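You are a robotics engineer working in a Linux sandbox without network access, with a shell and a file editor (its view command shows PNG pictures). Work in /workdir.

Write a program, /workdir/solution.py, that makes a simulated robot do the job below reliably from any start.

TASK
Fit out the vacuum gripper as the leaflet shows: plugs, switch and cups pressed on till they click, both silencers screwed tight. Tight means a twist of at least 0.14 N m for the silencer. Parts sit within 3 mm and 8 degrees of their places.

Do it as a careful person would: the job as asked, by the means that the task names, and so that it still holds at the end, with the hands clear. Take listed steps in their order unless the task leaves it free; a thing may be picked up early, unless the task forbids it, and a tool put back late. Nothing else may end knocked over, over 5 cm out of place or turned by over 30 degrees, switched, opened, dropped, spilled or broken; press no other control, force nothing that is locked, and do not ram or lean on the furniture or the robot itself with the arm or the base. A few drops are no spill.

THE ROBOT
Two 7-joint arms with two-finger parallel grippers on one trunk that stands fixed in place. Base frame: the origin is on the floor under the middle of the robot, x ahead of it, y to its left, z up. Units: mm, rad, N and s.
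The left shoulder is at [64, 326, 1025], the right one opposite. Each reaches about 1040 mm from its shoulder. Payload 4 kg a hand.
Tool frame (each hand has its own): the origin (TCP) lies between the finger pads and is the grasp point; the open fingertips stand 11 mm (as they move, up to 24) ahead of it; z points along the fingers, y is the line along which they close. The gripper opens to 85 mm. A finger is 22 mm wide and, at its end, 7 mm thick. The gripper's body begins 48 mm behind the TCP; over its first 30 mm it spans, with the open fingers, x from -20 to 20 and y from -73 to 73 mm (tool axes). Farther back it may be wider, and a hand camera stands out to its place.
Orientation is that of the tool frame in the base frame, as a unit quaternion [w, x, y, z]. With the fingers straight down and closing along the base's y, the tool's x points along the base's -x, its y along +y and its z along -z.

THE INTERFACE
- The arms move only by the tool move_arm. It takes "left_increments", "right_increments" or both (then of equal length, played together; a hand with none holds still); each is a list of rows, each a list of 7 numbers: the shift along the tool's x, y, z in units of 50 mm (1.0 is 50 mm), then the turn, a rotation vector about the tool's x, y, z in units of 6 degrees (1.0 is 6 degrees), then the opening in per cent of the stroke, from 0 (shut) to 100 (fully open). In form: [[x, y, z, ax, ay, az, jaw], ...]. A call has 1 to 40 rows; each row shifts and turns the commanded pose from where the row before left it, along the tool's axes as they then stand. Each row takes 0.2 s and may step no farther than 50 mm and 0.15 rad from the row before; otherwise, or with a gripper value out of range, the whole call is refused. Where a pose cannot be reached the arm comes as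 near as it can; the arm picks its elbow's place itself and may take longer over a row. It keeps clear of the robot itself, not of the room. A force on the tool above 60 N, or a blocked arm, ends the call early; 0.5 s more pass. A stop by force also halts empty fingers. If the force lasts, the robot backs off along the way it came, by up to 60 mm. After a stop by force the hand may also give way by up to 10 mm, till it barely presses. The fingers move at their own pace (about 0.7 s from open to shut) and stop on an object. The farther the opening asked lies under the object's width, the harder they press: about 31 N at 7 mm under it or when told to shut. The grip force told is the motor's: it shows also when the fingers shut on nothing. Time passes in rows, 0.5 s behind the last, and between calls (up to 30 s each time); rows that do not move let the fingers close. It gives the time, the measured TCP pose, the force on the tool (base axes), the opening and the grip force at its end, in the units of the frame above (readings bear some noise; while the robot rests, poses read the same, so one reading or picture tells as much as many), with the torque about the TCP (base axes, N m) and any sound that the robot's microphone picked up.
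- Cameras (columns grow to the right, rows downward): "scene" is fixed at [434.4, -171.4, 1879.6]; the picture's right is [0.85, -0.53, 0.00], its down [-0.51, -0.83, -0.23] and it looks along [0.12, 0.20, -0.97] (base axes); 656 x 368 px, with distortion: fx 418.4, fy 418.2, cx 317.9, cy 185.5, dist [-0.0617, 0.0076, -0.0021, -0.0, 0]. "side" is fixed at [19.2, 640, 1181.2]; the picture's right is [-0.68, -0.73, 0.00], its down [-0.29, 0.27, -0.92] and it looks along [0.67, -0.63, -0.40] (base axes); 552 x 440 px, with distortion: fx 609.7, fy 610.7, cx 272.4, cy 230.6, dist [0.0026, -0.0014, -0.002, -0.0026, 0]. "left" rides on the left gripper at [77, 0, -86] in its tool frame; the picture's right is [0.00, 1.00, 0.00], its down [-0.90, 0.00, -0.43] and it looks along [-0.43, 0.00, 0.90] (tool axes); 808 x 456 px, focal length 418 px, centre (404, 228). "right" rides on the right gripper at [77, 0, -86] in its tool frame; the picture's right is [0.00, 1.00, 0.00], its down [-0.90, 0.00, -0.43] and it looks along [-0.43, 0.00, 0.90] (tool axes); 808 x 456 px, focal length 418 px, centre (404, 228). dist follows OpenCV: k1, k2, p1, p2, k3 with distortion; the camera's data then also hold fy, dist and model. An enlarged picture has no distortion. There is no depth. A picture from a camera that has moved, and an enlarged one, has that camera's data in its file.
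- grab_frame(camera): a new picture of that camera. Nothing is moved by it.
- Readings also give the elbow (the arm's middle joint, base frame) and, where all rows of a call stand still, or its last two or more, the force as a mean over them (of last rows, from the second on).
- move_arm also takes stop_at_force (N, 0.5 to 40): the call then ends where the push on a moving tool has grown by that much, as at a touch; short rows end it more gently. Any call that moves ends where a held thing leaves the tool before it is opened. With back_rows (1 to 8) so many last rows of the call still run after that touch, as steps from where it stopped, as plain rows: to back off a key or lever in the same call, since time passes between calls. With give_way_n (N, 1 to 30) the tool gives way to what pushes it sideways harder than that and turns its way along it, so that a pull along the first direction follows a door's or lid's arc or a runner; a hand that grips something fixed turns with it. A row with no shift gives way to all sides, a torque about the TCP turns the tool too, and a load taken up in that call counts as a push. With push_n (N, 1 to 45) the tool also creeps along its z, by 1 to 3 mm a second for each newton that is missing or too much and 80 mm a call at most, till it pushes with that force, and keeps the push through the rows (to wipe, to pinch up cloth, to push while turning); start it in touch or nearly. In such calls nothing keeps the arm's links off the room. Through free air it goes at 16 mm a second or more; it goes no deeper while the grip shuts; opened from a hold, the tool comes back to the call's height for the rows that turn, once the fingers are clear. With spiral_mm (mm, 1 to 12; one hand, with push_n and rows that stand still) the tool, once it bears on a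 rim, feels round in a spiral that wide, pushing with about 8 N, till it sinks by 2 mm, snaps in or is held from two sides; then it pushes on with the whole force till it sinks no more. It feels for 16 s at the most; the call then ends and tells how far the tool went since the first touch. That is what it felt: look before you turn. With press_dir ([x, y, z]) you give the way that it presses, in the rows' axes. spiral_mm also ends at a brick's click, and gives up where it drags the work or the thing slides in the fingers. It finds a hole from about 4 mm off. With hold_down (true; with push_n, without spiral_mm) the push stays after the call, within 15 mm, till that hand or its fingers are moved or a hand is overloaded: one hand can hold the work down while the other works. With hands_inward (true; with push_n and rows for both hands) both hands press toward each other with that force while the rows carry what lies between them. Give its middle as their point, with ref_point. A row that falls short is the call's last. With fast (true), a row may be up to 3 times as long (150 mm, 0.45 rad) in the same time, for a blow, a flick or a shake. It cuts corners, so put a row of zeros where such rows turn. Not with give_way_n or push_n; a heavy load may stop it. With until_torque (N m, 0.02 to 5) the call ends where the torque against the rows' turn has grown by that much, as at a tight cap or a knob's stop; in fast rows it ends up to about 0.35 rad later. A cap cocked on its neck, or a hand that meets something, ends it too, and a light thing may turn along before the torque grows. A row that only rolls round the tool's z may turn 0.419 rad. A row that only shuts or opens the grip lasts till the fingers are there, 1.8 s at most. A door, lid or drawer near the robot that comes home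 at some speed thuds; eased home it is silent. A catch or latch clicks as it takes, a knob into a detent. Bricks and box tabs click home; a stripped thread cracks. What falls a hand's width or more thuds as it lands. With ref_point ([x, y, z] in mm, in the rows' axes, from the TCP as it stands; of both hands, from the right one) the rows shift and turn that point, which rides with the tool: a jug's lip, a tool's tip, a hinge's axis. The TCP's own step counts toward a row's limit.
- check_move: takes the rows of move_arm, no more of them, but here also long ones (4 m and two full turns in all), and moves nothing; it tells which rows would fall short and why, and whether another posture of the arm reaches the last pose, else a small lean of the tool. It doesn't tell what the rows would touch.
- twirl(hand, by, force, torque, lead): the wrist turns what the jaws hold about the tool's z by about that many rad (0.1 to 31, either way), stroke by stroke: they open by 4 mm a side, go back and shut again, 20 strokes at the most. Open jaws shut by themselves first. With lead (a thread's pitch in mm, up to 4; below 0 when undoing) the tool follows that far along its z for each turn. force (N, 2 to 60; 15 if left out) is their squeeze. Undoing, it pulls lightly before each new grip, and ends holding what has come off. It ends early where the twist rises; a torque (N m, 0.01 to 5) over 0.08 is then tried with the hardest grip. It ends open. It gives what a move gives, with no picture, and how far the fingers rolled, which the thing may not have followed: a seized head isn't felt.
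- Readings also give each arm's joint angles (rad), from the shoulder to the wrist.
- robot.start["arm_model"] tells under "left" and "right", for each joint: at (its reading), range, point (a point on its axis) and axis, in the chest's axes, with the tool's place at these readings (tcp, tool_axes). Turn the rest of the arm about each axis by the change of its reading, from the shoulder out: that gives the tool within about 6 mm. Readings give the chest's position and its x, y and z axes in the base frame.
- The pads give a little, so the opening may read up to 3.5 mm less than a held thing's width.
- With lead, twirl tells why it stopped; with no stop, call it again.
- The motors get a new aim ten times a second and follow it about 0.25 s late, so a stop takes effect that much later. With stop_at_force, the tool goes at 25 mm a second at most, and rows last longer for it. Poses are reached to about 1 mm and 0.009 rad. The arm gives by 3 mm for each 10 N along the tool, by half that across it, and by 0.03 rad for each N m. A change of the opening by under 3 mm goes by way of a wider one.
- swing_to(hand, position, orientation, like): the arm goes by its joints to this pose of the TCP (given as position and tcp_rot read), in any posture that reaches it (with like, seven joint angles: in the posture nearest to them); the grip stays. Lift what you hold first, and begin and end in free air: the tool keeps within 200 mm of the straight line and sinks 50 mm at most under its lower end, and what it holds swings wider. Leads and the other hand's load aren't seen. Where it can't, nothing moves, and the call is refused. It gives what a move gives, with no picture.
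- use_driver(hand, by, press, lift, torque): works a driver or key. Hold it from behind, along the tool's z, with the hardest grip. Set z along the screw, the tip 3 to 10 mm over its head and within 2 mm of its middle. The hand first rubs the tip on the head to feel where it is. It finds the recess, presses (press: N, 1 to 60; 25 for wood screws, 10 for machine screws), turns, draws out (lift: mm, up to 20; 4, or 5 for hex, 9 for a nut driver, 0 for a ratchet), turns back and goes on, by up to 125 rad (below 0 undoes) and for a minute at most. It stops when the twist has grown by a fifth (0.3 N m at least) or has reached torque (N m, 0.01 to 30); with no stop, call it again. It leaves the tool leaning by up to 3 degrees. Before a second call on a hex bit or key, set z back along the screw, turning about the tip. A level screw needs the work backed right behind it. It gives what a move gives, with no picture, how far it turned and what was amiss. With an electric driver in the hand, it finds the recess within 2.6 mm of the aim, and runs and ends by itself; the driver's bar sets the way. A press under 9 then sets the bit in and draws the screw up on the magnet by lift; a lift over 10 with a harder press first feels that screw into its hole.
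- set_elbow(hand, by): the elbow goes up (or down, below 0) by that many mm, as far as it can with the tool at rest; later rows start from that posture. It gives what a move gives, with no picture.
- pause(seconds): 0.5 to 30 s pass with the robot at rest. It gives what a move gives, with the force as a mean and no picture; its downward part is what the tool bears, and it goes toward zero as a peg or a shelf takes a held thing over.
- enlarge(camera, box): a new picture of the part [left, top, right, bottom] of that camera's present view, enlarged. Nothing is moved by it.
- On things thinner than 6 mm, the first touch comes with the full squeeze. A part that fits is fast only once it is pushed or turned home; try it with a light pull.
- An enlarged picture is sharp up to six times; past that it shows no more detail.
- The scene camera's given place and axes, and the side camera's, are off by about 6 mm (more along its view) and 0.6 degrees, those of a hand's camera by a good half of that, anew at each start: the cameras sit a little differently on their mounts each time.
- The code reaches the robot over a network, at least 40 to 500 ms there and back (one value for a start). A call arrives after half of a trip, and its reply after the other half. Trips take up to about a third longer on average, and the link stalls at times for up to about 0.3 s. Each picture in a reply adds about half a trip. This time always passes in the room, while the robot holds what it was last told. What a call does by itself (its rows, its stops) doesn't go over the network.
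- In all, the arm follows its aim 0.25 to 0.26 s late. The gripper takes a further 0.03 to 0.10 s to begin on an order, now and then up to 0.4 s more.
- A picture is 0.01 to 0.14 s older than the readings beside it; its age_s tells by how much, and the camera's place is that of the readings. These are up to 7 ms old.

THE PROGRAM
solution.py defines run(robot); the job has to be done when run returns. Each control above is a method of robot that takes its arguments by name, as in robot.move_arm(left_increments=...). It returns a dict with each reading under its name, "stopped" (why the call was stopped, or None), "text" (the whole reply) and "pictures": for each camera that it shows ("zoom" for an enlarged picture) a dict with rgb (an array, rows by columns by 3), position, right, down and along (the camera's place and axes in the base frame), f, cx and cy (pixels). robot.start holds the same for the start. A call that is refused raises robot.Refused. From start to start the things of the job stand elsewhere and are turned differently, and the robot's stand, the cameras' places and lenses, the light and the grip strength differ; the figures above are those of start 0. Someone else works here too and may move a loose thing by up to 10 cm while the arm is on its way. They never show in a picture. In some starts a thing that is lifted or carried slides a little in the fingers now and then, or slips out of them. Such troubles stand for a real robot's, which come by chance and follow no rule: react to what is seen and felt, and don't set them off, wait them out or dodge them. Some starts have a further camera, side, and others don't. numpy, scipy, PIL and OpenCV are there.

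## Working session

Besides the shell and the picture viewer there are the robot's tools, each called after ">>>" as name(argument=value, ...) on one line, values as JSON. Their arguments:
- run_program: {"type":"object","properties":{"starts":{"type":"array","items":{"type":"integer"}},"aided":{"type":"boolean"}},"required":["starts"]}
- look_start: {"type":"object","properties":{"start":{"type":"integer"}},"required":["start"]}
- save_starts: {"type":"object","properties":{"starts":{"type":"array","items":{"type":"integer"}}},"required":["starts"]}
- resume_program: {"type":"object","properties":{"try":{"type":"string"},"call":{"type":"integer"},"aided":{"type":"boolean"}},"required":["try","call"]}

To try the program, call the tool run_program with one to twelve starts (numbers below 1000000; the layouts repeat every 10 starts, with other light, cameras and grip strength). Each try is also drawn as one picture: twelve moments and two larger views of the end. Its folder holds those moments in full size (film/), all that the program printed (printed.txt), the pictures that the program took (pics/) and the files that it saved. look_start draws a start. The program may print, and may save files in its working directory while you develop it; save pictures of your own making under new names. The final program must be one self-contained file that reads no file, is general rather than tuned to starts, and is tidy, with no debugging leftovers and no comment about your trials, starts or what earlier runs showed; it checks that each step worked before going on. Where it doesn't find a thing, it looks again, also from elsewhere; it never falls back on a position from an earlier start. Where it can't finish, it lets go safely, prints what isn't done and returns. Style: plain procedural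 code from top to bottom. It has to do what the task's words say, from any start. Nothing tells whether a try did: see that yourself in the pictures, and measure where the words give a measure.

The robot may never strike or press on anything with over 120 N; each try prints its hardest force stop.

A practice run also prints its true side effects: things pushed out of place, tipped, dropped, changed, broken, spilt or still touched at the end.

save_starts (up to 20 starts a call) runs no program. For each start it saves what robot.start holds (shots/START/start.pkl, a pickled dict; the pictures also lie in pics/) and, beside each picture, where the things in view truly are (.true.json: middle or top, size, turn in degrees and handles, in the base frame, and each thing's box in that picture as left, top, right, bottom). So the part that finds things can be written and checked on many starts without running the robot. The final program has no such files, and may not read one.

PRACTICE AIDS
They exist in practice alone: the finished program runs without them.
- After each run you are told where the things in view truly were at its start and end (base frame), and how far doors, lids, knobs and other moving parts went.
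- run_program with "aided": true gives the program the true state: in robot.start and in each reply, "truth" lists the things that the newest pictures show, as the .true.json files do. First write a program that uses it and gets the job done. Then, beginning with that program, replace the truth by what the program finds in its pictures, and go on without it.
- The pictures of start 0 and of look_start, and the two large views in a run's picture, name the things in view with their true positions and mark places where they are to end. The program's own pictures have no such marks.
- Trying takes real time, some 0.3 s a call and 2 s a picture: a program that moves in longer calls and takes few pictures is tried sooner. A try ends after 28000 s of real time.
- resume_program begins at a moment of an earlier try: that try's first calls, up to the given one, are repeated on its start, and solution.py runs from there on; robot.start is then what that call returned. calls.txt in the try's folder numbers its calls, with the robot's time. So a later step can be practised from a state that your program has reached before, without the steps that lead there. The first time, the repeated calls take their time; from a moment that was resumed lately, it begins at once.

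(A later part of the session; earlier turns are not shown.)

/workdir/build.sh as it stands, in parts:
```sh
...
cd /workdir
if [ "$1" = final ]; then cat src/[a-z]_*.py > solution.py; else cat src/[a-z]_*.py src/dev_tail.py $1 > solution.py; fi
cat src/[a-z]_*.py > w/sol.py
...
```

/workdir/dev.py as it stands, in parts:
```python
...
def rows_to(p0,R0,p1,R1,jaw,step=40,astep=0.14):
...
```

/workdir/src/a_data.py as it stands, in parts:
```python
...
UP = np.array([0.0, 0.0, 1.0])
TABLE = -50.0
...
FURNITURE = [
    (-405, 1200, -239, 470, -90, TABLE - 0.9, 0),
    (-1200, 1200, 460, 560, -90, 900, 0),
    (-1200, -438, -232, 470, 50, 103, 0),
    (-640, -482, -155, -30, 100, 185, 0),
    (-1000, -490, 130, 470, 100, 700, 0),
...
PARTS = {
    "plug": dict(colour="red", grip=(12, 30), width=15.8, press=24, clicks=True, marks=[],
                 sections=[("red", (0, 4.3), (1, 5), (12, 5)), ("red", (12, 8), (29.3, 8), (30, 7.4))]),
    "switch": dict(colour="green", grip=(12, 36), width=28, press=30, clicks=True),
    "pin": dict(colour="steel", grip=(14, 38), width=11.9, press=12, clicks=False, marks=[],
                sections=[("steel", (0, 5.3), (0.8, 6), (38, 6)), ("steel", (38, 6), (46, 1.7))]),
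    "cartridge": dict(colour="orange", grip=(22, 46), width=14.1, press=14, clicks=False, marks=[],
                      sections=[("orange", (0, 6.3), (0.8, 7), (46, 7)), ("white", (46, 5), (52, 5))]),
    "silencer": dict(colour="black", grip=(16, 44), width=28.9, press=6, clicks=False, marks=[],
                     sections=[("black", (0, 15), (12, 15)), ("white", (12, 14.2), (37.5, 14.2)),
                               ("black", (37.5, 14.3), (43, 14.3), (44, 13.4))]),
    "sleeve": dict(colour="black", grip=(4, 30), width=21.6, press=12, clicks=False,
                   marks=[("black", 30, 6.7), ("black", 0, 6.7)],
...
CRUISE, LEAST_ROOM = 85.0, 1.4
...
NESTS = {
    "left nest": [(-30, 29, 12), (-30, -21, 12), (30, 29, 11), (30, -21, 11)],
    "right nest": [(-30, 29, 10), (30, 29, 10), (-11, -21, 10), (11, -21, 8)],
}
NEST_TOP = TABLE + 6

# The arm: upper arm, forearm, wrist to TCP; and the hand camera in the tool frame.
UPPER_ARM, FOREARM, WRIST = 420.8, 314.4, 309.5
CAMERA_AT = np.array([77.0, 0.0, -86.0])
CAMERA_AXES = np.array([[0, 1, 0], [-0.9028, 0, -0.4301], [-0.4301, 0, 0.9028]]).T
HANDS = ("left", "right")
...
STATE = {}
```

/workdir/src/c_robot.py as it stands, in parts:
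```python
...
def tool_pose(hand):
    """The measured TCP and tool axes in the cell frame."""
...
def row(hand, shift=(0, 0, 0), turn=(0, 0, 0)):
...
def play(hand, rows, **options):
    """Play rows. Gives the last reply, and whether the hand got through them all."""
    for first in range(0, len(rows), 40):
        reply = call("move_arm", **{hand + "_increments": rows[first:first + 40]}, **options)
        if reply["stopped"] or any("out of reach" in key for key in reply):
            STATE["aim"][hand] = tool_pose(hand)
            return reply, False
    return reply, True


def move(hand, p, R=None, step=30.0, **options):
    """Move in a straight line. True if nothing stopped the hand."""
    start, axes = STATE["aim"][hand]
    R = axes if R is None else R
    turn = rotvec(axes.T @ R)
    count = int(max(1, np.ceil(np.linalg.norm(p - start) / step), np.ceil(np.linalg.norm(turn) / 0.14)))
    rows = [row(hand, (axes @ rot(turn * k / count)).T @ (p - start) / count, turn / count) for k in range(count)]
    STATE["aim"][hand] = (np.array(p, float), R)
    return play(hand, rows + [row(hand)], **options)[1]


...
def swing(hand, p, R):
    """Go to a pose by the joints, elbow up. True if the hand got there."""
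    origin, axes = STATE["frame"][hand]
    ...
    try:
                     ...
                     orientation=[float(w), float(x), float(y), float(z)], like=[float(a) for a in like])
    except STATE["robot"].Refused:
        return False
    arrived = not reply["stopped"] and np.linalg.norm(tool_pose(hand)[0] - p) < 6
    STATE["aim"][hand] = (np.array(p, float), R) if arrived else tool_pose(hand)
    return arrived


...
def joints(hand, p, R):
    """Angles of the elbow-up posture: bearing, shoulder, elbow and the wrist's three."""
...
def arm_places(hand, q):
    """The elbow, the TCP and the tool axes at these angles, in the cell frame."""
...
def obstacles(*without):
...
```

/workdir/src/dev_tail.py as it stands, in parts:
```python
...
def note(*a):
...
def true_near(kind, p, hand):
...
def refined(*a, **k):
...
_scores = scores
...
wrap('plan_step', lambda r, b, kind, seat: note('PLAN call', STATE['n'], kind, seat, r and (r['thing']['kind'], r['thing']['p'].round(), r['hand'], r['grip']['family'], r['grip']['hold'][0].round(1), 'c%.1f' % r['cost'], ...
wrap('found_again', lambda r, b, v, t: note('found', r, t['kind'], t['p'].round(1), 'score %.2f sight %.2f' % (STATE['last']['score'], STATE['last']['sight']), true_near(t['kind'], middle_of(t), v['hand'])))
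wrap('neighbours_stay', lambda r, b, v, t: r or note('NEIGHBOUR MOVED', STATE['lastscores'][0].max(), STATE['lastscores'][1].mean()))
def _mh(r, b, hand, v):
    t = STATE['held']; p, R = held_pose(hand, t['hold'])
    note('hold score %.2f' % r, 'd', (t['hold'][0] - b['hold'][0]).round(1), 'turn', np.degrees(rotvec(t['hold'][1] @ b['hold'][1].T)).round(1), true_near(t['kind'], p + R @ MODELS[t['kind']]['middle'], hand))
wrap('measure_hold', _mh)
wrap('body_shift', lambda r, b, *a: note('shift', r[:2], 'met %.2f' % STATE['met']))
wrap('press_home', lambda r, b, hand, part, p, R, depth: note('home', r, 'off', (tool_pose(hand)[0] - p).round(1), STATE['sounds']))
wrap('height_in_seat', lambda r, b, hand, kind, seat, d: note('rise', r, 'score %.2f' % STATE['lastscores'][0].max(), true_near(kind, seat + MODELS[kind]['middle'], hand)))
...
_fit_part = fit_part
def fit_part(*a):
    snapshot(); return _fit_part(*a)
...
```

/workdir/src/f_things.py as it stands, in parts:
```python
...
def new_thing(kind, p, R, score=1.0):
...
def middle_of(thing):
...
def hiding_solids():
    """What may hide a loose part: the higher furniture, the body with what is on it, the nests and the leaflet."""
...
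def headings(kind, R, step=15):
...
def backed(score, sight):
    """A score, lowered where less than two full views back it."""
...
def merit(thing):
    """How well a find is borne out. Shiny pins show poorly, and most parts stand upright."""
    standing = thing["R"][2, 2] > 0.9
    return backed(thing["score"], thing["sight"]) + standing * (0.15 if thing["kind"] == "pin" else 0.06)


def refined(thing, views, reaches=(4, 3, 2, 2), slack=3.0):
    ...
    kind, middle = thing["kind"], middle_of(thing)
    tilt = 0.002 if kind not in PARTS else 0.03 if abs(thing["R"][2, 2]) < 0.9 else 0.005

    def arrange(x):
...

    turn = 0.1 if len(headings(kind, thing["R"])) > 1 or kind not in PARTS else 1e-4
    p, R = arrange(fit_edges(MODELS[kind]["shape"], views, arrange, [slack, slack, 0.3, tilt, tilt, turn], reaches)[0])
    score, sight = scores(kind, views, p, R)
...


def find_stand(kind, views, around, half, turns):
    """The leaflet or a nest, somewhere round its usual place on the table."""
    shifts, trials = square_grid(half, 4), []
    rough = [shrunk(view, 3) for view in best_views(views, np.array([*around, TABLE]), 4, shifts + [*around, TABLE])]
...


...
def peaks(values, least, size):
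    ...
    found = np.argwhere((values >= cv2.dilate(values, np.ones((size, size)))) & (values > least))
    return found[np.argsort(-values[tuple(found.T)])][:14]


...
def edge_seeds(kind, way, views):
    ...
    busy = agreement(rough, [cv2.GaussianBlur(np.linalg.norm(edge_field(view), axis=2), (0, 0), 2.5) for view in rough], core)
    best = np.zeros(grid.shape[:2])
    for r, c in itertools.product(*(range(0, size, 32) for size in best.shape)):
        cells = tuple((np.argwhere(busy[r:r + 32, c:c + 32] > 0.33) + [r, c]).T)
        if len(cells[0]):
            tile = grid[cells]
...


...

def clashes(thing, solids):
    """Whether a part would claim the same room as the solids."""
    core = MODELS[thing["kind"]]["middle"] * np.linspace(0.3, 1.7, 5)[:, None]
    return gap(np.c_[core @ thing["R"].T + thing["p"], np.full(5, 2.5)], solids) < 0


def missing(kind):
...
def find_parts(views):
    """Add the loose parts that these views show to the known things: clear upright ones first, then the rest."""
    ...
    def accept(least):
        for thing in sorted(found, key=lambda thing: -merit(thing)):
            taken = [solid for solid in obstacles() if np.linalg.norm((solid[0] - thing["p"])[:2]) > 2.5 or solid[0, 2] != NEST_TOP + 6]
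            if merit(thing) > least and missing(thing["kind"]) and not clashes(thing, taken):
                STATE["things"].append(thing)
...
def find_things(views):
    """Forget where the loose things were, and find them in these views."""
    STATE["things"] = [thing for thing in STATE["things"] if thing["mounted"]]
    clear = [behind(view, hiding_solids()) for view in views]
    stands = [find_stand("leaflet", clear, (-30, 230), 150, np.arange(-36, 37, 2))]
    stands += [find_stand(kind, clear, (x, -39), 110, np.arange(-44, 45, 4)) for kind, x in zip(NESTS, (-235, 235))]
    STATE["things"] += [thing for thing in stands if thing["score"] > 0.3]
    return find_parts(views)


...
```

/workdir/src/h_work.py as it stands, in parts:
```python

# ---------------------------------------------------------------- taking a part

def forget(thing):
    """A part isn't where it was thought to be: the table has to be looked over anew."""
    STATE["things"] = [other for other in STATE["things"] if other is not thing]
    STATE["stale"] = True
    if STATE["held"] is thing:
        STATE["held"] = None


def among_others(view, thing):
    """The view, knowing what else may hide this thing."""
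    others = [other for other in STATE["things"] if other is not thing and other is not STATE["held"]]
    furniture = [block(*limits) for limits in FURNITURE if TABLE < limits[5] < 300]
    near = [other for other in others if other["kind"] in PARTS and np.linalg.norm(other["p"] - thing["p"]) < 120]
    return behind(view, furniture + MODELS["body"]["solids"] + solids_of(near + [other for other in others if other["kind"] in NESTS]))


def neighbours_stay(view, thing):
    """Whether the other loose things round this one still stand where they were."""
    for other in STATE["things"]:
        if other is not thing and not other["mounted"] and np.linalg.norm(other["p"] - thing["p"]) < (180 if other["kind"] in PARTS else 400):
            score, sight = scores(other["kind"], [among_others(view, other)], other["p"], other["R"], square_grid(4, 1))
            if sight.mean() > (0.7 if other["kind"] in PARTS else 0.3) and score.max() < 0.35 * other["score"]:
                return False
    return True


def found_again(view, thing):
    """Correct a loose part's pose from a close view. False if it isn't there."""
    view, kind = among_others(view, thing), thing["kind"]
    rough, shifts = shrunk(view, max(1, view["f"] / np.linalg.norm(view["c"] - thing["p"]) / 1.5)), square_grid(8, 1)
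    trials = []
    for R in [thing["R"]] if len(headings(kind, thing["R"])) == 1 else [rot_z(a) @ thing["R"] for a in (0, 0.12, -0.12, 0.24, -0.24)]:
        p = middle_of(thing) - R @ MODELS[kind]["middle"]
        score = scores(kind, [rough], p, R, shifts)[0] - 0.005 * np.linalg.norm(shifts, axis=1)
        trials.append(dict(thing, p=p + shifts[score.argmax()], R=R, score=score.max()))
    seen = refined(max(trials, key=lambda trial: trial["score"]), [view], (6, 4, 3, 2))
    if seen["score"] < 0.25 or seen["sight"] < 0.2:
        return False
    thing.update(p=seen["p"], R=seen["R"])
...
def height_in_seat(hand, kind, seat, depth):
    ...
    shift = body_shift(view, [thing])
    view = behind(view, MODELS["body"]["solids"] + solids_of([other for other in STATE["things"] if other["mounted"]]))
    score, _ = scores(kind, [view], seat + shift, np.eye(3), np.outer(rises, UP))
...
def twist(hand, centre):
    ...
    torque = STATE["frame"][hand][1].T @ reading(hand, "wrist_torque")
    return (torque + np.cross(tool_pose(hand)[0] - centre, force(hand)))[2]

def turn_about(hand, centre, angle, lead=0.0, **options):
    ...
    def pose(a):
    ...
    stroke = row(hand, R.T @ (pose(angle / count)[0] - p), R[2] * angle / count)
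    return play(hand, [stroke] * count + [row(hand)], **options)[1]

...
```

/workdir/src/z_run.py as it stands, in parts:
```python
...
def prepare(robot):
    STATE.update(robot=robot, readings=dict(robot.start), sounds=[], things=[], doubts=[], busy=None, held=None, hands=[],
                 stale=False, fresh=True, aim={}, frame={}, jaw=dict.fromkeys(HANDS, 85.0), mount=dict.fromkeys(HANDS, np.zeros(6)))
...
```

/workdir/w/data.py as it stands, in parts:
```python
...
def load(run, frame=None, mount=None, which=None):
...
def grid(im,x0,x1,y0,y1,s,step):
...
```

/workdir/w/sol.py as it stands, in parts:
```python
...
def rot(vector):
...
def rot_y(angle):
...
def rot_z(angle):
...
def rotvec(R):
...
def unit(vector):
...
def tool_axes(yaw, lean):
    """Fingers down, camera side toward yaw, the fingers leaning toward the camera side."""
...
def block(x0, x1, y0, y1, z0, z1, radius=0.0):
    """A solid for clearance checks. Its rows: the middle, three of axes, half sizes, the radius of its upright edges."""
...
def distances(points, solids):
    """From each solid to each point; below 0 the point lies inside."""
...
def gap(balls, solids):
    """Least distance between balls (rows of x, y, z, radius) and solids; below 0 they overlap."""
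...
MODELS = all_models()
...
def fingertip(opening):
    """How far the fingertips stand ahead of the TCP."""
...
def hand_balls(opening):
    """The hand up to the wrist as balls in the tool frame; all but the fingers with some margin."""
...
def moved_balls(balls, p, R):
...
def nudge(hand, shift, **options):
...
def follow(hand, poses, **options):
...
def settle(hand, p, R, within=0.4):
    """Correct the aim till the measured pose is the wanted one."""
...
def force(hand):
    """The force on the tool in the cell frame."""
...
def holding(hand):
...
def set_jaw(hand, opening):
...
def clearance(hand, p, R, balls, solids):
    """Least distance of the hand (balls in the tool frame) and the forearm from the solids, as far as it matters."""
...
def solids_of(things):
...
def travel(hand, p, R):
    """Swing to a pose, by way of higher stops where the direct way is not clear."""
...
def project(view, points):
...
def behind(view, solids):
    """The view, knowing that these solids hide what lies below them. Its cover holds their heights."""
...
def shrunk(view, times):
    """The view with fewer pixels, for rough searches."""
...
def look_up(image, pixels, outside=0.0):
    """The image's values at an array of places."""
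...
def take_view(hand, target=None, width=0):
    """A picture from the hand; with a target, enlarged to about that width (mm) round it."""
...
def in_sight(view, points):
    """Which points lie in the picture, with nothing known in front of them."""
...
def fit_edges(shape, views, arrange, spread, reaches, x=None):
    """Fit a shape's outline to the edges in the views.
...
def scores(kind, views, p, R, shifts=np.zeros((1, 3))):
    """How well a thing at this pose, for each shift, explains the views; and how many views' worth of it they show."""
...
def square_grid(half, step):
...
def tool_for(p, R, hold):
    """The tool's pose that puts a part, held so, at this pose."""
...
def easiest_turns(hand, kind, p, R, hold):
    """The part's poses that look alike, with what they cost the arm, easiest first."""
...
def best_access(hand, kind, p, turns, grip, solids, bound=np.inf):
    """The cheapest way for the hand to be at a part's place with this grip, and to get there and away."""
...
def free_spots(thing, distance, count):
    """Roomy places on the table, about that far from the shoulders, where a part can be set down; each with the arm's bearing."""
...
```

View /workdir/w/o.png

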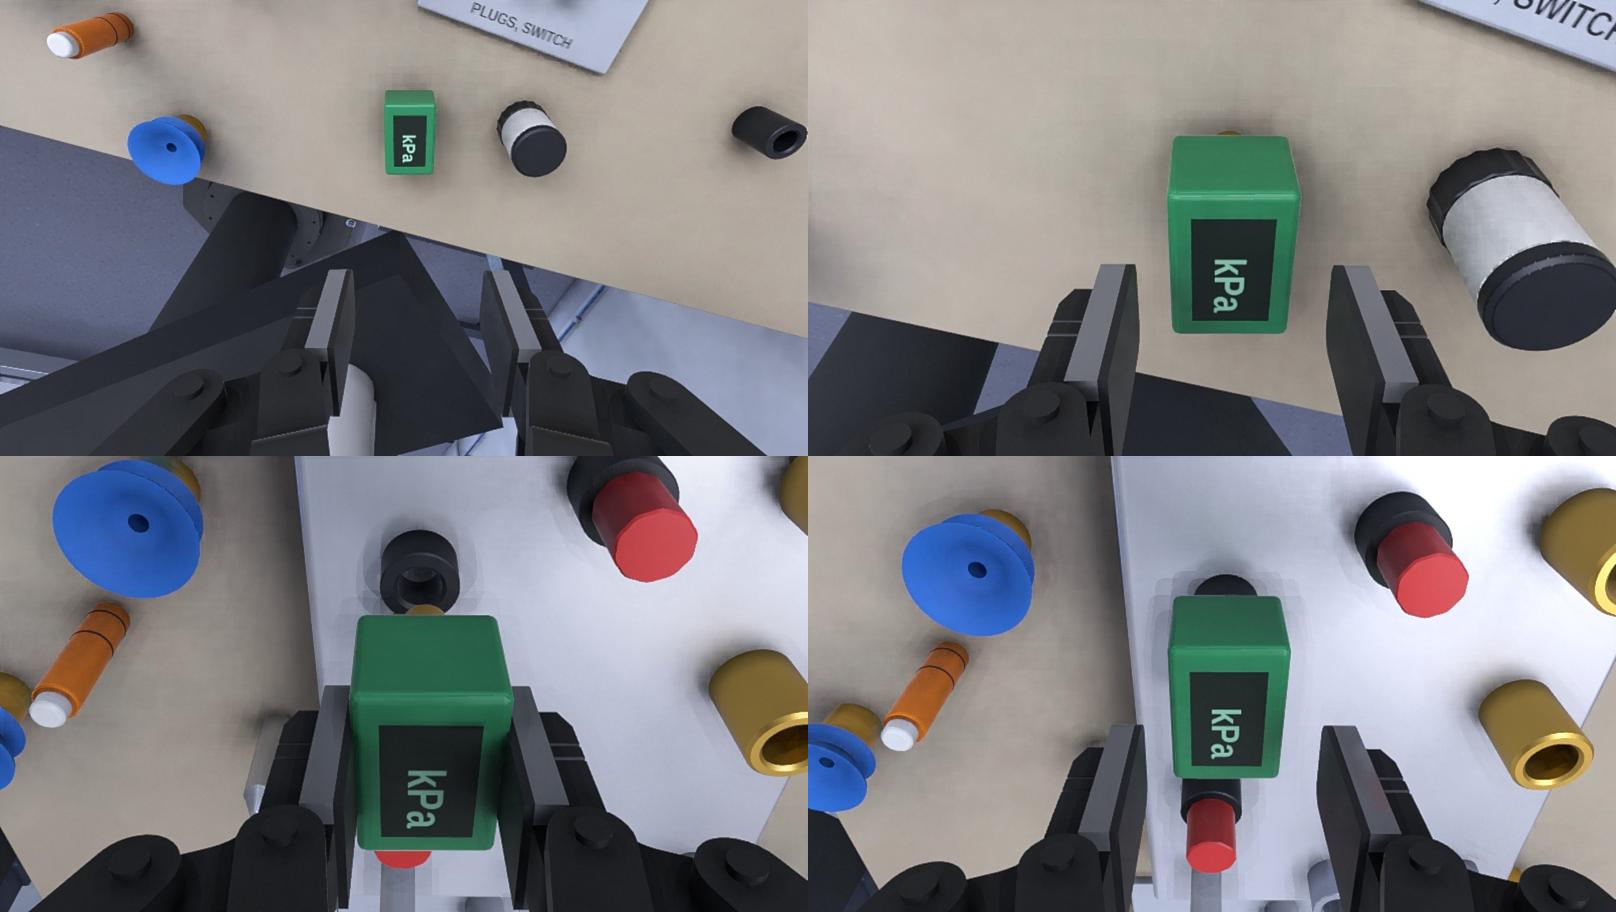

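```bash
cd /workdir && cp -r src w/src_v1 && python3 - <<'E'
import re
def sub(f, a, b, n=1):
    s=open(f).read(); assert s.count(a)>=1, (f,a[:60]); open(f,'w').write(s.replace(a,b,n))

# ---- robot
f='src/c_robot.py'
sub(f,'''def move(hand, p, R=None, step=30.0, **options):
    """Move in a straight line. True if nothing stopped the hand."""
    start, axes = STATE["aim"][hand]
    R = axes if R is None else R
    turn = rotvec(axes.T @ R)
    count = int(max(1, np.ceil(np.linalg.norm(p - start) / step), np.ceil(np.linalg.norm(turn) / 0.14)))
    rows = [row(hand, (axes @ rot(turn * k / count)).T @ (p - start) / count, turn / count) for k in range(count)]
    STATE["aim"][hand] = (np.array(p, float), R)
    return play(hand, rows + [row(hand)], **options)[1]
''','''def rows_to(hand, p, R, step):
    """The rows for a straight line from the hand's aim to a new one."""
    start, axes = STATE["aim"][hand]
    turn = rotvec(axes.T @ R)
    count = int(max(1, np.ceil(np.linalg.norm(p - start) / step), np.ceil(np.linalg.norm(turn) / 0.14)))
    STATE["aim"][hand] = (np.array(p, float), R)
    return [row(hand, (axes @ rot(turn * k / count)).T @ (p - start) / count, turn / count) for k in range(count)]


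def move(hand, p, R=None, step=30.0, **options):
    """Move in a straight line. True if nothing stopped the hand."""
    return play(hand, rows_to(hand, p, STATE["aim"][hand][1] if R is None else R, step) + [row(hand)], **options)
''')
sub(f,'''    """Play rows. Gives the last reply, and whether the hand got through them all."""''','''    """Play rows. True if the hand got through them all."""''')
sub(f,'''            return reply, False
    return reply, True''','''            return False
    return True''')
sub(f,'''    except STATE["robot"].Refused:
        return False
    arrived = not reply["stopped"] and np.linalg.norm(tool_pose(hand)[0] - p) < 6
''','''        through = not reply["stopped"]
    except STATE["robot"].Refused:
        start = joints(hand, *tool_pose(hand))
        stops = [arm_places(hand, start + t * (q - start))[1:] for t in np.linspace(0, 1, 2 + int(np.abs(q - start).max() / 0.12))]
        through = play(hand, [line for stop in stops[1:-1] + [(p, R)] for line in rows_to(hand, *stop, 35)] + [row(hand)])
    arrived = through and np.linalg.norm(tool_pose(hand)[0] - p) < 6
''')
sub(f,'''    """Go to a pose by the joints, elbow up. True if the hand got there."""''','''    """Go to a pose by the joints, elbow up; where the robot refuses that, by rows along the same way. True if it got there."""''')

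# ---- things
f='src/f_things.py'
sub(f,'''    p, R = arrange(fit_edges(MODELS[kind]["shape"], views, arrange, [slack, slack, 0.3, tilt, tilt, turn], reaches)[0])''',
'''    p, R = arrange(fit_edges(MODELS[kind]["shape"], views, arrange, [slack, slack, 0.01, tilt, tilt, turn], reaches)[0])''')
sub(f,'''    tilt = 0.002 if kind not in PARTS else 0.03 if abs(thing["R"][2, 2]) < 0.9 else 0.005
''','''    tilt = 0.02 if kind != "switch" and abs(thing["R"][2, 2]) < 0.9 else 1e-4
''')
sub(f,'''def find_stand(kind, views, around, half, turns):
    """The leaflet or a nest, somewhere round its usual place on the table."""
''','''def stays(thing, views):
    """Whether nothing in these views speaks against a thing's known place."""
    score, sight = scores(thing["kind"], views, thing["p"], thing["R"], square_grid(4, 1))
    return sight.mean() < (0.7 if thing["kind"] in PARTS else 0.3) or score.max() > 0.35 * thing["score"]


def find_stand(kind, views, around, half, turns):
    """The leaflet or a nest, somewhere round its usual place on the table."""
''')
sub(f,'''    return found[np.argsort(-values[tuple(found.T)])][:14]''','''    return found[np.argsort(-values[tuple(found.T)])][:16]''')
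sub(f,'''    best = np.zeros(grid.shape[:2])
    for r, c in itertools.product(*(range(0, size, 32) for size in best.shape)):
        cells = tuple((np.argwhere(busy[r:r + 32, c:c + 32] > 0.33) + [r, c]).T)
''','''    best, solids = np.zeros(grid.shape[:2]), taken_room()
    for r, c in itertools.product(*(range(0, size, 32) for size in best.shape)):
        cells = np.argwhere(busy[r:r + 32, c:c + 32] > 0.33) + [r, c]
        cells = tuple(cells[distances(grid[tuple(cells.T)] + 6 * UP, solids).min(0) > 3.5].T)
''')
sub(f,'''def clashes(thing, solids):
    """Whether a part would claim the same room as the solids."""
    core = MODELS[thing["kind"]]["middle"] * np.linspace(0.3, 1.7, 5)[:, None]
    return gap(np.c_[core @ thing["R"].T + thing["p"], np.full(5, 2.5)], solids) < 0
''','''def taken_room():
    """The solids that no further part can share its room with."""
    return obstacles()


def clashes(thing):
    """Whether a part would claim room that is taken."""
    core = MODELS[thing["kind"]]["middle"] * np.linspace(0.3, 1.7, 5)[:, None]
    return gap(np.c_[core @ thing["R"].T + thing["p"], np.full(5, 2.5)], taken_room()) < 0
''')
sub(f,'''            taken = [solid for solid in obstacles() if np.linalg.norm((solid[0] - thing["p"])[:2]) > 2.5 or solid[0, 2] != NEST_TOP + 6]
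            if merit(thing) > least and missing(thing["kind"]) and not clashes(thing, taken):''','''            if merit(thing) > least and missing(thing["kind"]) and not clashes(thing):''')
sub(f,'''    STATE["things"] = [thing for thing in STATE["things"] if thing["mounted"]]
    clear = [behind(view, hiding_solids()) for view in views]
    stands = [find_stand("leaflet", clear, (-30, 230), 150, np.arange(-36, 37, 2))]
    stands += [find_stand(kind, clear, (x, -39), 110, np.arange(-44, 45, 4)) for kind, x in zip(NESTS, (-235, 235))]
    STATE["things"] += [thing for thing in stands if thing["score"] > 0.3]
    return find_parts(views)
''','''    known = {thing["kind"]: thing for thing in STATE["things"]}
    STATE["things"] = [thing for thing in STATE["things"] if thing["mounted"]]
    clear = [behind(view, hiding_solids()) for view in views]
    for kind, (around, half, turns) in STANDS.items():
        thing = known.get(kind)
        if not (thing and thing["score"] > 0.55 and stays(thing, clear)):
            thing = find_stand(kind, clear, around, half, turns)
        if thing["score"] > 0.3:
            STATE["things"].append(thing)
    return find_parts(views)
''')
f='src/a_data.py'
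sub(f,'''NEST_TOP = TABLE + 6
''','''NEST_TOP = TABLE + 6

# Where the leaflet and the plates are looked for: round which point, how far from it, and at which turns (degrees).
STANDS = {"leaflet": ((-30, 230), 150, range(-36, 37, 2)),
          "left nest": ((-235, -39), 110, range(-44, 45, 4)), "right nest": ((235, -39), 110, range(-44, 45, 4))}
''')
E
python3 - <<'E'
import json,glob,numpy as np
# do any parts stand in the nests' collars at any saved start?
import collections
c=collections.Counter()
for s in range(30):
    seen={}
    for f in glob.glob(f'/workdir/shots/{s}/**/*.true.json',recursive=True):
        for t in json.load(open(f)) if isinstance(json.load(open(f)),list) else json.load(open(f)).get('things',[]):
            if 'foot_top_z' in t: c[(t['name'].split('_')[0][:12],round(t['foot_top_z'][0]))]+=1
print(sorted(c.items()))
E
```

```text
[(('blanking plu', 740), 228), (('blanking plu', 746), 12), (('locating pin', 738), 12), (('locating pin', 740), 216), (('locating pin', 746), 12), (('pump cartrid', 737), 12), (('pump cartrid', 740), 204), (('pump cartrid', 746), 24), (('silencer', 740), 240), (('spacer sleev', 740), 480), (('suction cup', 740), 480)]
```

```bash
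cd /workdir && python3 - <<'E'
def sub(f, a, b, n=1):
    s=open(f).read(); assert s.count(a)>=1, (f,a[:60]); open(f,'w').write(s.replace(a,b,n))
f='src/f_things.py'
sub(f,'''def taken_room():
    """The solids that no further part can share its room with."""
    return obstacles()


def clashes(thing):
    """Whether a part would claim room that is taken."""
    core = MODELS[thing["kind"]]["middle"] * np.linspace(0.3, 1.7, 5)[:, None]
    return gap(np.c_[core @ thing["R"].T + thing["p"], np.full(5, 2.5)], taken_room()) < 0
''','''def clashes(thing):
    """Whether a part would claim room that is taken. It may stand in a nest's collar."""
    core = MODELS[thing["kind"]]["middle"] * np.linspace(0.3, 1.7, 5)[:, None]
    taken = [solid for solid in obstacles() if np.linalg.norm(solid[0] - thing["p"] - 6 * UP) > 2.5]
    return gap(np.c_[core @ thing["R"].T + thing["p"], np.full(5, 2.5)], taken) < 0
''')
sub(f,'''np.zeros(grid.shape[:2]), taken_room()''','''np.zeros(grid.shape[:2]), obstacles(*(thing for thing in STATE["things"] if thing["kind"] in NESTS))''')
sub(f,'''    """How well a find is borne out. Shiny pins show poorly, and most parts stand upright."""
    standing = thing["R"][2, 2] > 0.9
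    return backed(thing["score"], thing["sight"]) + standing * (0.15 if thing["kind"] == "pin" else 0.06)
''','''    """How well a find is borne out. Shiny pins show poorly, most parts stand upright, and a closer look may have failed there."""
    standing = thing["R"][2, 2] > 0.9
    failures = sum(other["kind"] == thing["kind"] and np.linalg.norm(middle_of(other) - middle_of(thing)) < 8 for other in STATE["missed"])
    return backed(thing["score"], thing["sight"]) + standing * (0.15 if thing["kind"] == "pin" else 0.06) - 0.08 * failures
''')

f='src/a_data.py'
sub(f,'''"pin": dict(colour="steel", grip=(14, 38), width=11.9, press=12,''','''"pin": dict(colour="steel", grip=(14, 38), width=11.9, press=8,''')
sub(f,'''width=14.1, press=14,''','''width=14.1, press=10,''')
sub(f,'''width=21.6, press=12,''','''width=21.6, press=6,''')
sub(f,'''width=28.9, press=6,''','''width=28.9, press=5,''')

s=open('src/h_work.py').read()
head='''

# ---------------------------------------------------------------- taking a part

def forget(thing):
    """A part isn't where it was thought to be: the table has to be looked over anew."""
    STATE["things"] = [other for other in STATE["things"] if other is not thing]
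    STATE["stale"] = True
    if STATE["held"] is thing:
        STATE["held"] = None


def among_others(view, thing):
    """The view, knowing what else may hide this thing."""
    others = [other for other in STATE["things"] if other is not thing and other is not STATE["held"]]
    furniture = [block(*limits) for limits in FURNITURE if TABLE < limits[5] < 300]
    near = [other for other in others if other["kind"] in PARTS and np.linalg.norm(other["p"] - thing["p"]) < 120]
    return behind(view, furniture + MODELS["body"]["solids"] + solids_of(near + [other for other in others if other["kind"] in NESTS]))


def neighbours_stay(view, thing):
    """Whether the other loose things round this one still stand where they were."""
    return all(stays(other, [among_others(view, other)]) for other in STATE["things"] if other is not thing and not other["mounted"]
               and np.linalg.norm(other["p"] - thing["p"]) < (180 if other["kind"] in PARTS else 400))


def turned_round(view, kind, p, R):
    """Whether this is a switch whose lettering shows at the other end of its display."""
    ends = np.array([(square_grid(3, 0.5) + [x, 0, 36]) @ R.T + p for x in (8, -8)])
    if kind != "switch" or R[:, 2] @ unit(view["c"] - ends.mean((0, 1))) < 0.25 or in_sight(view, ends).mean() < 0.9:
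        return False
    lettered, blank = look_up(view["soft"], project(view, ends)).mean((1, 2))
    return blank > lettered + 0.3


def found_again(view, thing, must_show):
    """Correct a loose part's pose from a view. False if it isn't there."""
    view, kind = among_others(view, thing), thing["kind"]
    if scores(kind, [view], thing["p"], thing["R"])[1][0] < 0.3 and not must_show:
        return True
    rough, shifts = shrunk(view, max(1, view["f"] / np.linalg.norm(view["c"] - thing["p"]) / 1.5)), square_grid(8, 1)
    trials = []
    for R in [thing["R"]] if len(headings(kind, thing["R"])) == 1 else [rot_z(a) @ thing["R"] for a in (0, 0.12, -0.12, 0.24, -0.24)]:
        p = middle_of(thing) - R @ MODELS[kind]["middle"]
        score = scores(kind, [rough], p, R, shifts)[0] - 0.005 * np.linalg.norm(shifts, axis=1)
        trials.append(dict(thing, p=p + shifts[score.argmax()], R=R, score=score.max()))
    seen = refined(max(trials, key=lambda trial: trial["score"]), [view], (6, 4, 3, 2))
    if seen["score"] < 0.25 or seen["sight"] < 0.2:
        STATE["missed"].append(thing)
        return False
    thing.update(p=seen["p"], R=seen["R"] @ rot_z(np.pi * turned_round(view, kind, seen["p"], seen["R"])))
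    return True


def leave(hand, way):
    """Take the hand out along the part of this way that lies above it."""
    STATE["aim"][hand] = (tool_pose(hand)[0], STATE["aim"][hand][1])
    return follow(hand, [pose for pose in way if pose[0][2] > tool_pose(hand)[0][2]], step=15)


def reach_for(plan):
    """Bring the open fingers round a part, looking at it twice on the way. True if they are there."""
    hand, thing, grip, access = plan["hand"], plan["thing"], plan["grip"], plan["pick"]
    way, spin, balls = access["way"], thing["R"].T @ access["part_axes"], hand_balls(access["opening"])
    outward = unit(way[0][0] - access["p"])
    height = (MODELS[thing["kind"]]["points"] @ thing["R"][2]).max() + thing["p"][2]
    lowest = moved_balls(balls, access["p"], access["R"])[:, 2].min()
    above = outward * min((height + 6 - lowest) / outward[2], np.linalg.norm(way[0][0] - access["p"]))
    for close in (False, True):
        view = take_view(hand, middle_of(thing), 110) if close else take_view(hand)
        if not (found_again(view, thing, close) and (close or STATE["fresh"] or neighbours_stay(view, thing))):
            STATE["doubts"].append(view)
            STATE["stale"] = True
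            return False
        p, R = tool_for(thing["p"], thing["R"] @ spin, grip["hold"])
        if np.linalg.norm(rotvec(R @ access["R"].T)) > 0.6:
            return False
        if np.linalg.norm(p - access["p"]) > 2.5 and clearance(hand, p, R, balls, obstacles(thing)) < LEAST_ROOM / 2:
            return False
        if not close and not follow(hand, way[-2::-1] + [(p + above, R)], stop_at_force=8):
            STATE["stale"] = True
            return False
    settle(hand, p + above, R, 0.8)
    move(hand, p, R, step=4, stop_at_force=8)
    STATE["stale"] = np.linalg.norm(tool_pose(hand)[0] - p) > 3
    return not STATE["stale"]


def pick(plan):
    """Take a part as planned, and lift it. True if the hand holds it."""
    hand, thing, grip, access = plan["hand"], plan["thing"], plan["grip"], plan["pick"]
    spin = thing["R"].T @ access["part_axes"]
    set_jaw(hand, access["opening"])
    if not travel(hand, *access["way"][-1]):
        STATE["stale"] = True
        return False
    if not reach_for(plan):
        leave(hand, access["way"])
        return False
    STATE.update(fresh=False, doubts=[])
    if abs(set_jaw(hand, 0) - grip["width"]) > 3.5:
        set_jaw(hand, access["opening"])
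        leave(hand, access["way"])
        STATE["missed"].append(thing)
        forget(thing)
        return False
    p, R = tool_pose(hand)
    pivot = rotvec(R.T @ thing["R"] @ spin @ grip["hold"][1].T)[1]
    thing.update(hold=((thing["p"] - p) @ R * [1, 0, 1], rot_y(pivot) @ grip["hold"][1]), width=grip["width"])
    STATE["held"] = thing
    leave(hand, [(at + p - access["p"], axes) for at, axes in access["way"]])
    return still_held(hand)


def still_held(hand):
    """Whether the part is still in the fingers; if not, the hand opens and rises."""
    if holding(hand):
        return True
    if STATE["held"]:
        forget(STATE["held"])
        p, R = tool_pose(hand)
        if p[0] < 280:
            leave(hand, [(np.r_[p[:2], CRUISE + 30], R)])
        set_jaw(hand, 40)
    return False


def held_pose(hand, hold):
    p, R = tool_pose(hand)
    return p + R @ hold[0], R @ hold[1]


def measure_hold(hand, view, height_known=False):
    """Find how the held part sits in the fingers.

    One picture doesn't tell how far off the part is. So it is taken either to sit
    aside at its known height, or to have slid straight down and pivoted.
    """
    held = STATE["held"]
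    kind, pad, axes = held["kind"], np.array([0, 0, fingertip(held["width"]) - 8]), tool_pose(hand)[1]
    ways, rough = np.array([unit(np.cross(axes[2], [0, 1, 0])), [0, 1, 0], -axes[2]]), shrunk(view, 3)

    def changed(x):
        return pad + rot_y(x[3]) @ (held["hold"][0] - pad) + x[:3] @ ways, rot_y(x[3]) @ held["hold"][1]

    def best_fit(slides, pivots, spread):
        trials, fits = [], []
        for pivot in pivots:
            values, sight = scores(kind, [rough], *held_pose(hand, changed(np.r_[0, 0, 0, pivot])), slides @ ways @ axes.T)
            values = values * np.sqrt(np.minimum(sight / 0.4, 1)) - 0.003 * np.linalg.norm(slides, axis=1) - 0.08 * abs(pivot)
            trials.append((values.max(), np.r_[slides[values.argmax()], pivot]))
        for _, x in sorted(trials, key=lambda trial: -trial[0])[:3]:
            x = fit_edges(MODELS[kind]["shape"], [view], lambda x: held_pose(hand, changed(x)), spread, (5, 4, 3, 2, 2), x)[0]
            fits.append((scores(kind, [view], *held_pose(hand, changed(x)))[0][0], x))
        return max(fits, key=lambda fit: fit[0])

    score, x = best_fit(np.outer(np.arange(-10, 10.1, 0.5), [1, 0, 0]), [0], [4, 0.1, 0.001, 1e-5])
    if not height_known:
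        slid_score, slid = best_fit(np.outer(np.arange(-6, 22, 0.5), [0, 0, 1]), np.radians(np.arange(-60, 61, 4)), [0.001, 0.1, 8, 0.3])
        if slid_score > score + (0.1 if abs(x[0]) < 1.5 else -0.06):
            score, x = slid_score, slid
    if score > 0.25:
        held["hold"] = changed(x)
    if turned_round(view, kind, *held_pose(hand, held["hold"])):
        held["hold"] = (held["hold"][0], held["hold"][1] @ rot_z(np.pi))


def body_shift(view, in_front):
    """How far the body seems to lie from its place in this view."""
    view = behind(view, solids_of(in_front + [thing for thing in STATE["things"] if thing["mounted"]]))
    x, _ = fit_edges(MODELS["body"]["shape"], [view], lambda x: (np.r_[x, 0], np.eye(3)), [1.5, 1.5], (9, 6, 4, 3, 2))
    return np.r_[x, 0]


def look_at_held(hand):
    return take_view(hand, held_pose(hand, STATE["held"]["hold"])[0] + 5 * UP, 100)


def bring(hand, goal, hover):
    """Carry the held part to that height over a pose, and see there how it sits. Gives the way of access and the view."""
    held = STATE["held"]
    for _ in range(3):
        turns = easiest_turns(hand, held["kind"], *goal, held["hold"])
        access = best_access(hand, held["kind"], goal[0], turns, held, obstacles())
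        if not access or not travel(hand, *access["way"][-1]) or not still_held(hand):
            break
        outward = unit(access["way"][0][0] - access["p"])
        follow(hand, access["way"][-2::-1] + [(access["p"] + outward * hover / outward[2], access["R"])], stop_at_force=5)
        if not still_held(hand):
            break
        view = look_at_held(hand)
        measure_hold(hand, view)
        p, R = tool_for(goal[0], access["part_axes"], held["hold"])
        if np.linalg.norm(p - access["p"]) < 3 and np.linalg.norm(rotvec(R @ access["R"].T)) < 0.07:
            return dict(access, p=p, R=R), view
        leave(hand, access["way"])
    still_held(hand)
    return None, None


# ---------------------------------------------------------------- putting a part down or in

def ease_off(hand):
    """Give way till the tool bears next to nothing."""
    for _ in range(4):
        push = force(hand)
        if np.linalg.norm(push) < 2.5:
            break
        nudge(hand, push / [8, 8, 3.5])


def let_go(hand, opening):
    ease_off(hand)
    set_jaw(hand, opening)
    STATE["held"] = None


def set_down(hand, goals):
    """Set the held part down on the table, in the first of these poses that the hand can reach."""
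    thing = STATE["held"]
    for goal in goals:
        access, _ = bring(hand, goal, 20)
        if not STATE["held"]:
            return
        if access:
            if move(hand, access["p"] + 4 * UP, access["R"], step=4, stop_at_force=4):
                move(hand, access["p"] - 8 * UP, step=0.8, stop_at_force=2.5)
            if still_held(hand):
                p, R = held_pose(hand, thing["hold"])
                let_go(hand, access["opening"])
                thing.update(p=np.r_[p[:2], goal[0][2]], R=access["part_axes"])
                leave(hand, access["way"])
            return
    spot, bearing = free_spots(thing, 560, 1)[0]
    if travel(hand, spot + 150 * UP, tool_axes(bearing, 0)):
        move(hand, spot, step=4, stop_at_force=4)
    let_go(hand, thing["width"] + 14)
    nudge(hand, UP * max(0, CRUISE + 30 - tool_pose(hand)[0][2]))
    forget(thing)


def clicked():
    """Whether the last click heard was that of a part going home."""
    clicks = [sound for sound in STATE["sounds"] if "snap" in sound or "click" in sound or "pop" in sound]
    return bool(clicks) and "pop" not in clicks[-1]


def press_down(hand, p, depth, most):
    """Press the held part down its seat in small steps, giving way sideways. Gives the tool's height over p."""
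    free = 0
    for _ in range(45):
        push, height = force(hand), tool_pose(hand)[0][2] - p[2]
        entered = height < depth - min(5, depth / 2)
        if clicked() or not holding(hand) or height < -8 or push[2] > (most if entered else min(most, 9)):
            break
        free = free + 1 if np.linalg.norm(push) < 2.5 else 0
        if free > 2 and height > 4:
            nudge(hand, -height * UP, step=1.5, stop_at_force=4)
            free = 0
        else:
            nudge(hand, np.r_[push[:2] / 10 * (np.linalg.norm(push[:2]) > 2), -1.2])
    return tool_pose(hand)[0][2] - p[2]


def press_home(hand, p, R, depth):
    """Lower the held part into its seat, which is that deep, till the tool is at p.

    Gives whether it went home, and the tool's height over p at the end.
    """
    part = PARTS[STATE["held"]["kind"]]
    STATE["sounds"] = []
    if move(hand, p + (depth + 3) * UP, R, step=3, stop_at_force=5):
        settle(hand, p + (depth + 3) * UP, R, 0.4)
        move(hand, p, step=1.5, stop_at_force=4)
    height = press_down(hand, p, depth, part["press"])
    if holding(hand) and not clicked() and abs(height - depth) < 3:
        ease_off(hand)
        play(hand, [row(hand)] * 2, push_n=8, spiral_mm=4, press_dir=(-R[2]).tolist())
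        STATE["aim"][hand] = (tool_pose(hand)[0], R)
        height = press_down(hand, p, depth, part["press"])
    return clicked() if part["clicks"] else holding(hand) and height < min(5, depth / 2), height


def height_in_seat(hand, kind, seat, depth):
    """How high over its seat a part of this kind is seen to sit there; None if there is none."""
    thing = new_thing(kind, seat, np.eye(3))
    view = take_view(hand, seat + 20 * UP, 120)
    rises = np.arange(-9, depth + 3, 0.5)
    shift = body_shift(view, [thing])
    view = behind(view, MODELS["body"]["solids"] + solids_of([other for other in STATE["things"] if other["mounted"] and other["p"][2] > seat[2] + 99]))
    score, _ = scores(kind, [view], seat + shift, np.eye(3), np.outer(rises, UP))
    return rises[score.argmax()] if score.max() > 0.3 else None


def seat_held(hand, seat, depth):
    """Get the held part into its seat, correcting its hold by what it meets. Gives the way of access, and whether it is home."""
    thing = STATE["held"]
    hover = depth + PARTS[thing["kind"]].get("hover", 12)
    access, view = bring(hand, (seat, np.eye(3)), hover)
    for _ in range(3 if access else 0):
        p, R = held_pose(hand, thing["hold"])
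        p, R = tool_for(seat + body_shift(view, [dict(thing, p=p, R=R)]), access["part_axes"], thing["hold"])
        home, height = press_home(hand, p, R, depth)
        if home or not holding(hand):
            return access, home
        ease_off(hand)
        if not move(hand, p + (max(height, depth) + hover - depth) * UP, R, step=2, stop_at_force=10) and height < 5:
            return access, holding(hand)
        if not holding(hand):
            break
        if 3 < abs(height - depth) < 15 and height > -3:
            thing["hold"] = (thing["hold"][0] - (height - depth) * R[2], thing["hold"][1])
        view = look_at_held(hand)
        measure_hold(hand, view, height_known=True)
    return access, False


def mount(hand, seat, depth):
    """Put the held part in its seat, let go, and look at it. True if it is there."""
    thing = STATE["held"]
    kind = thing["kind"]
    access, home = seat_held(hand, seat, depth)
    if not access:
        return False
    if not home and holding(hand):
        leave(hand, access["way"])
        return False
    let_go(hand, access["opening"])
    STATE["things"] = [other for other in STATE["things"] if other is not thing]
    nudge(hand, 30 * UP, step=8)
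    rise = height_in_seat(hand, kind, seat, depth)
    leave(hand, access["way"])
    thing["mounted"] = home and (rise is None or rise < 4) if PARTS[kind]["clicks"] else rise is not None and rise < 2.6
    if thing["mounted"] or rise is not None:
        thing.update(p=seat + (0 if thing["mounted"] else rise) * UP, R=np.eye(3))
        STATE["things"].append(thing)
    else:
        STATE["stale"] = True
    return thing["mounted"]


'''
i=s.index('def fit_part(')
s=head+s[i:]
s=s.replace('np.cross(tool_pose(hand)[0] - centre, force(hand)))[2]','np.cross(tool_pose(hand)[0] - centre, force(hand)) / 1000)[2]')
s=s.replace('return play(hand, [stroke] * count + [row(hand)], **options)[1]','return play(hand, [stroke] * count + [row(hand)], **options)')
s=s.replace('''solids_of([other for other in STATE["things"] if other["mounted"] and other["p"][2] > seat[2] + 99]))''','''solids_of([other for other in STATE["things"] if other["mounted"]]))''')
open('src/h_work.py','w').write(s)
sub('src/a_data.py','''width=28.9, press=5,''','''width=28.9, press=5, hover=34,''')
sub('src/z_run.py','''things=[], doubts=[],''','''things=[], doubts=[], missed=[],''')
f='src/dev_tail.py'
sub(f,"lambda r, b, v, t: note('found'","lambda r, b, v, t, c: note('found'")
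sub(f,'''def _mh(r, b, hand, v):
    t = STATE['held']; p, R = held_pose(hand, t['hold'])
    note('hold score %.2f' % r, 'd',''','''def _mh(r, b, hand, v, **k):
    t = STATE['held']; p, R = held_pose(hand, t['hold']); p0, R0 = held_pose(hand, b['hold'])
    note('hold score %.2f' % _scores(t['kind'], [v], p, R)[0][0], k or '', 'before', true_near(t['kind'], p0 + R0 @ MODELS[t['kind']]['middle'], hand), 'd',''')
sub(f,"lambda r, b, hand, part, p, R, depth: note('home', r,","lambda r, b, hand, p, R, depth: note('home', r[0], 'depth', depth,")
E
./build.sh; cat w/h1.py
```

```text
from data import *
d=LOG('012_start7'); ims=[]; seen={}
for k in first_holds(d):
    v=at_view(d,k); h=STATE['held']
    seen[h['kind']]=seen.get(h['kind'],0)+1
    if seen[h['kind']]>(2 if h['kind']=='pin' else 1): continue
    p,R=held_pose(v['hand'],h['hold'])
    im=overlay(v,[(MODELS[h['kind']]['shape'],p,R)],2)
    ims.append(crop(im,v,p+R@MODELS[h['kind']]['middle'],130,2)); print(k,h['kind'],v['f'])
cv2.imwrite('a.png',np.vstack([np.hstack(ims[:4]),np.hstack(ims[4:8])]))
```

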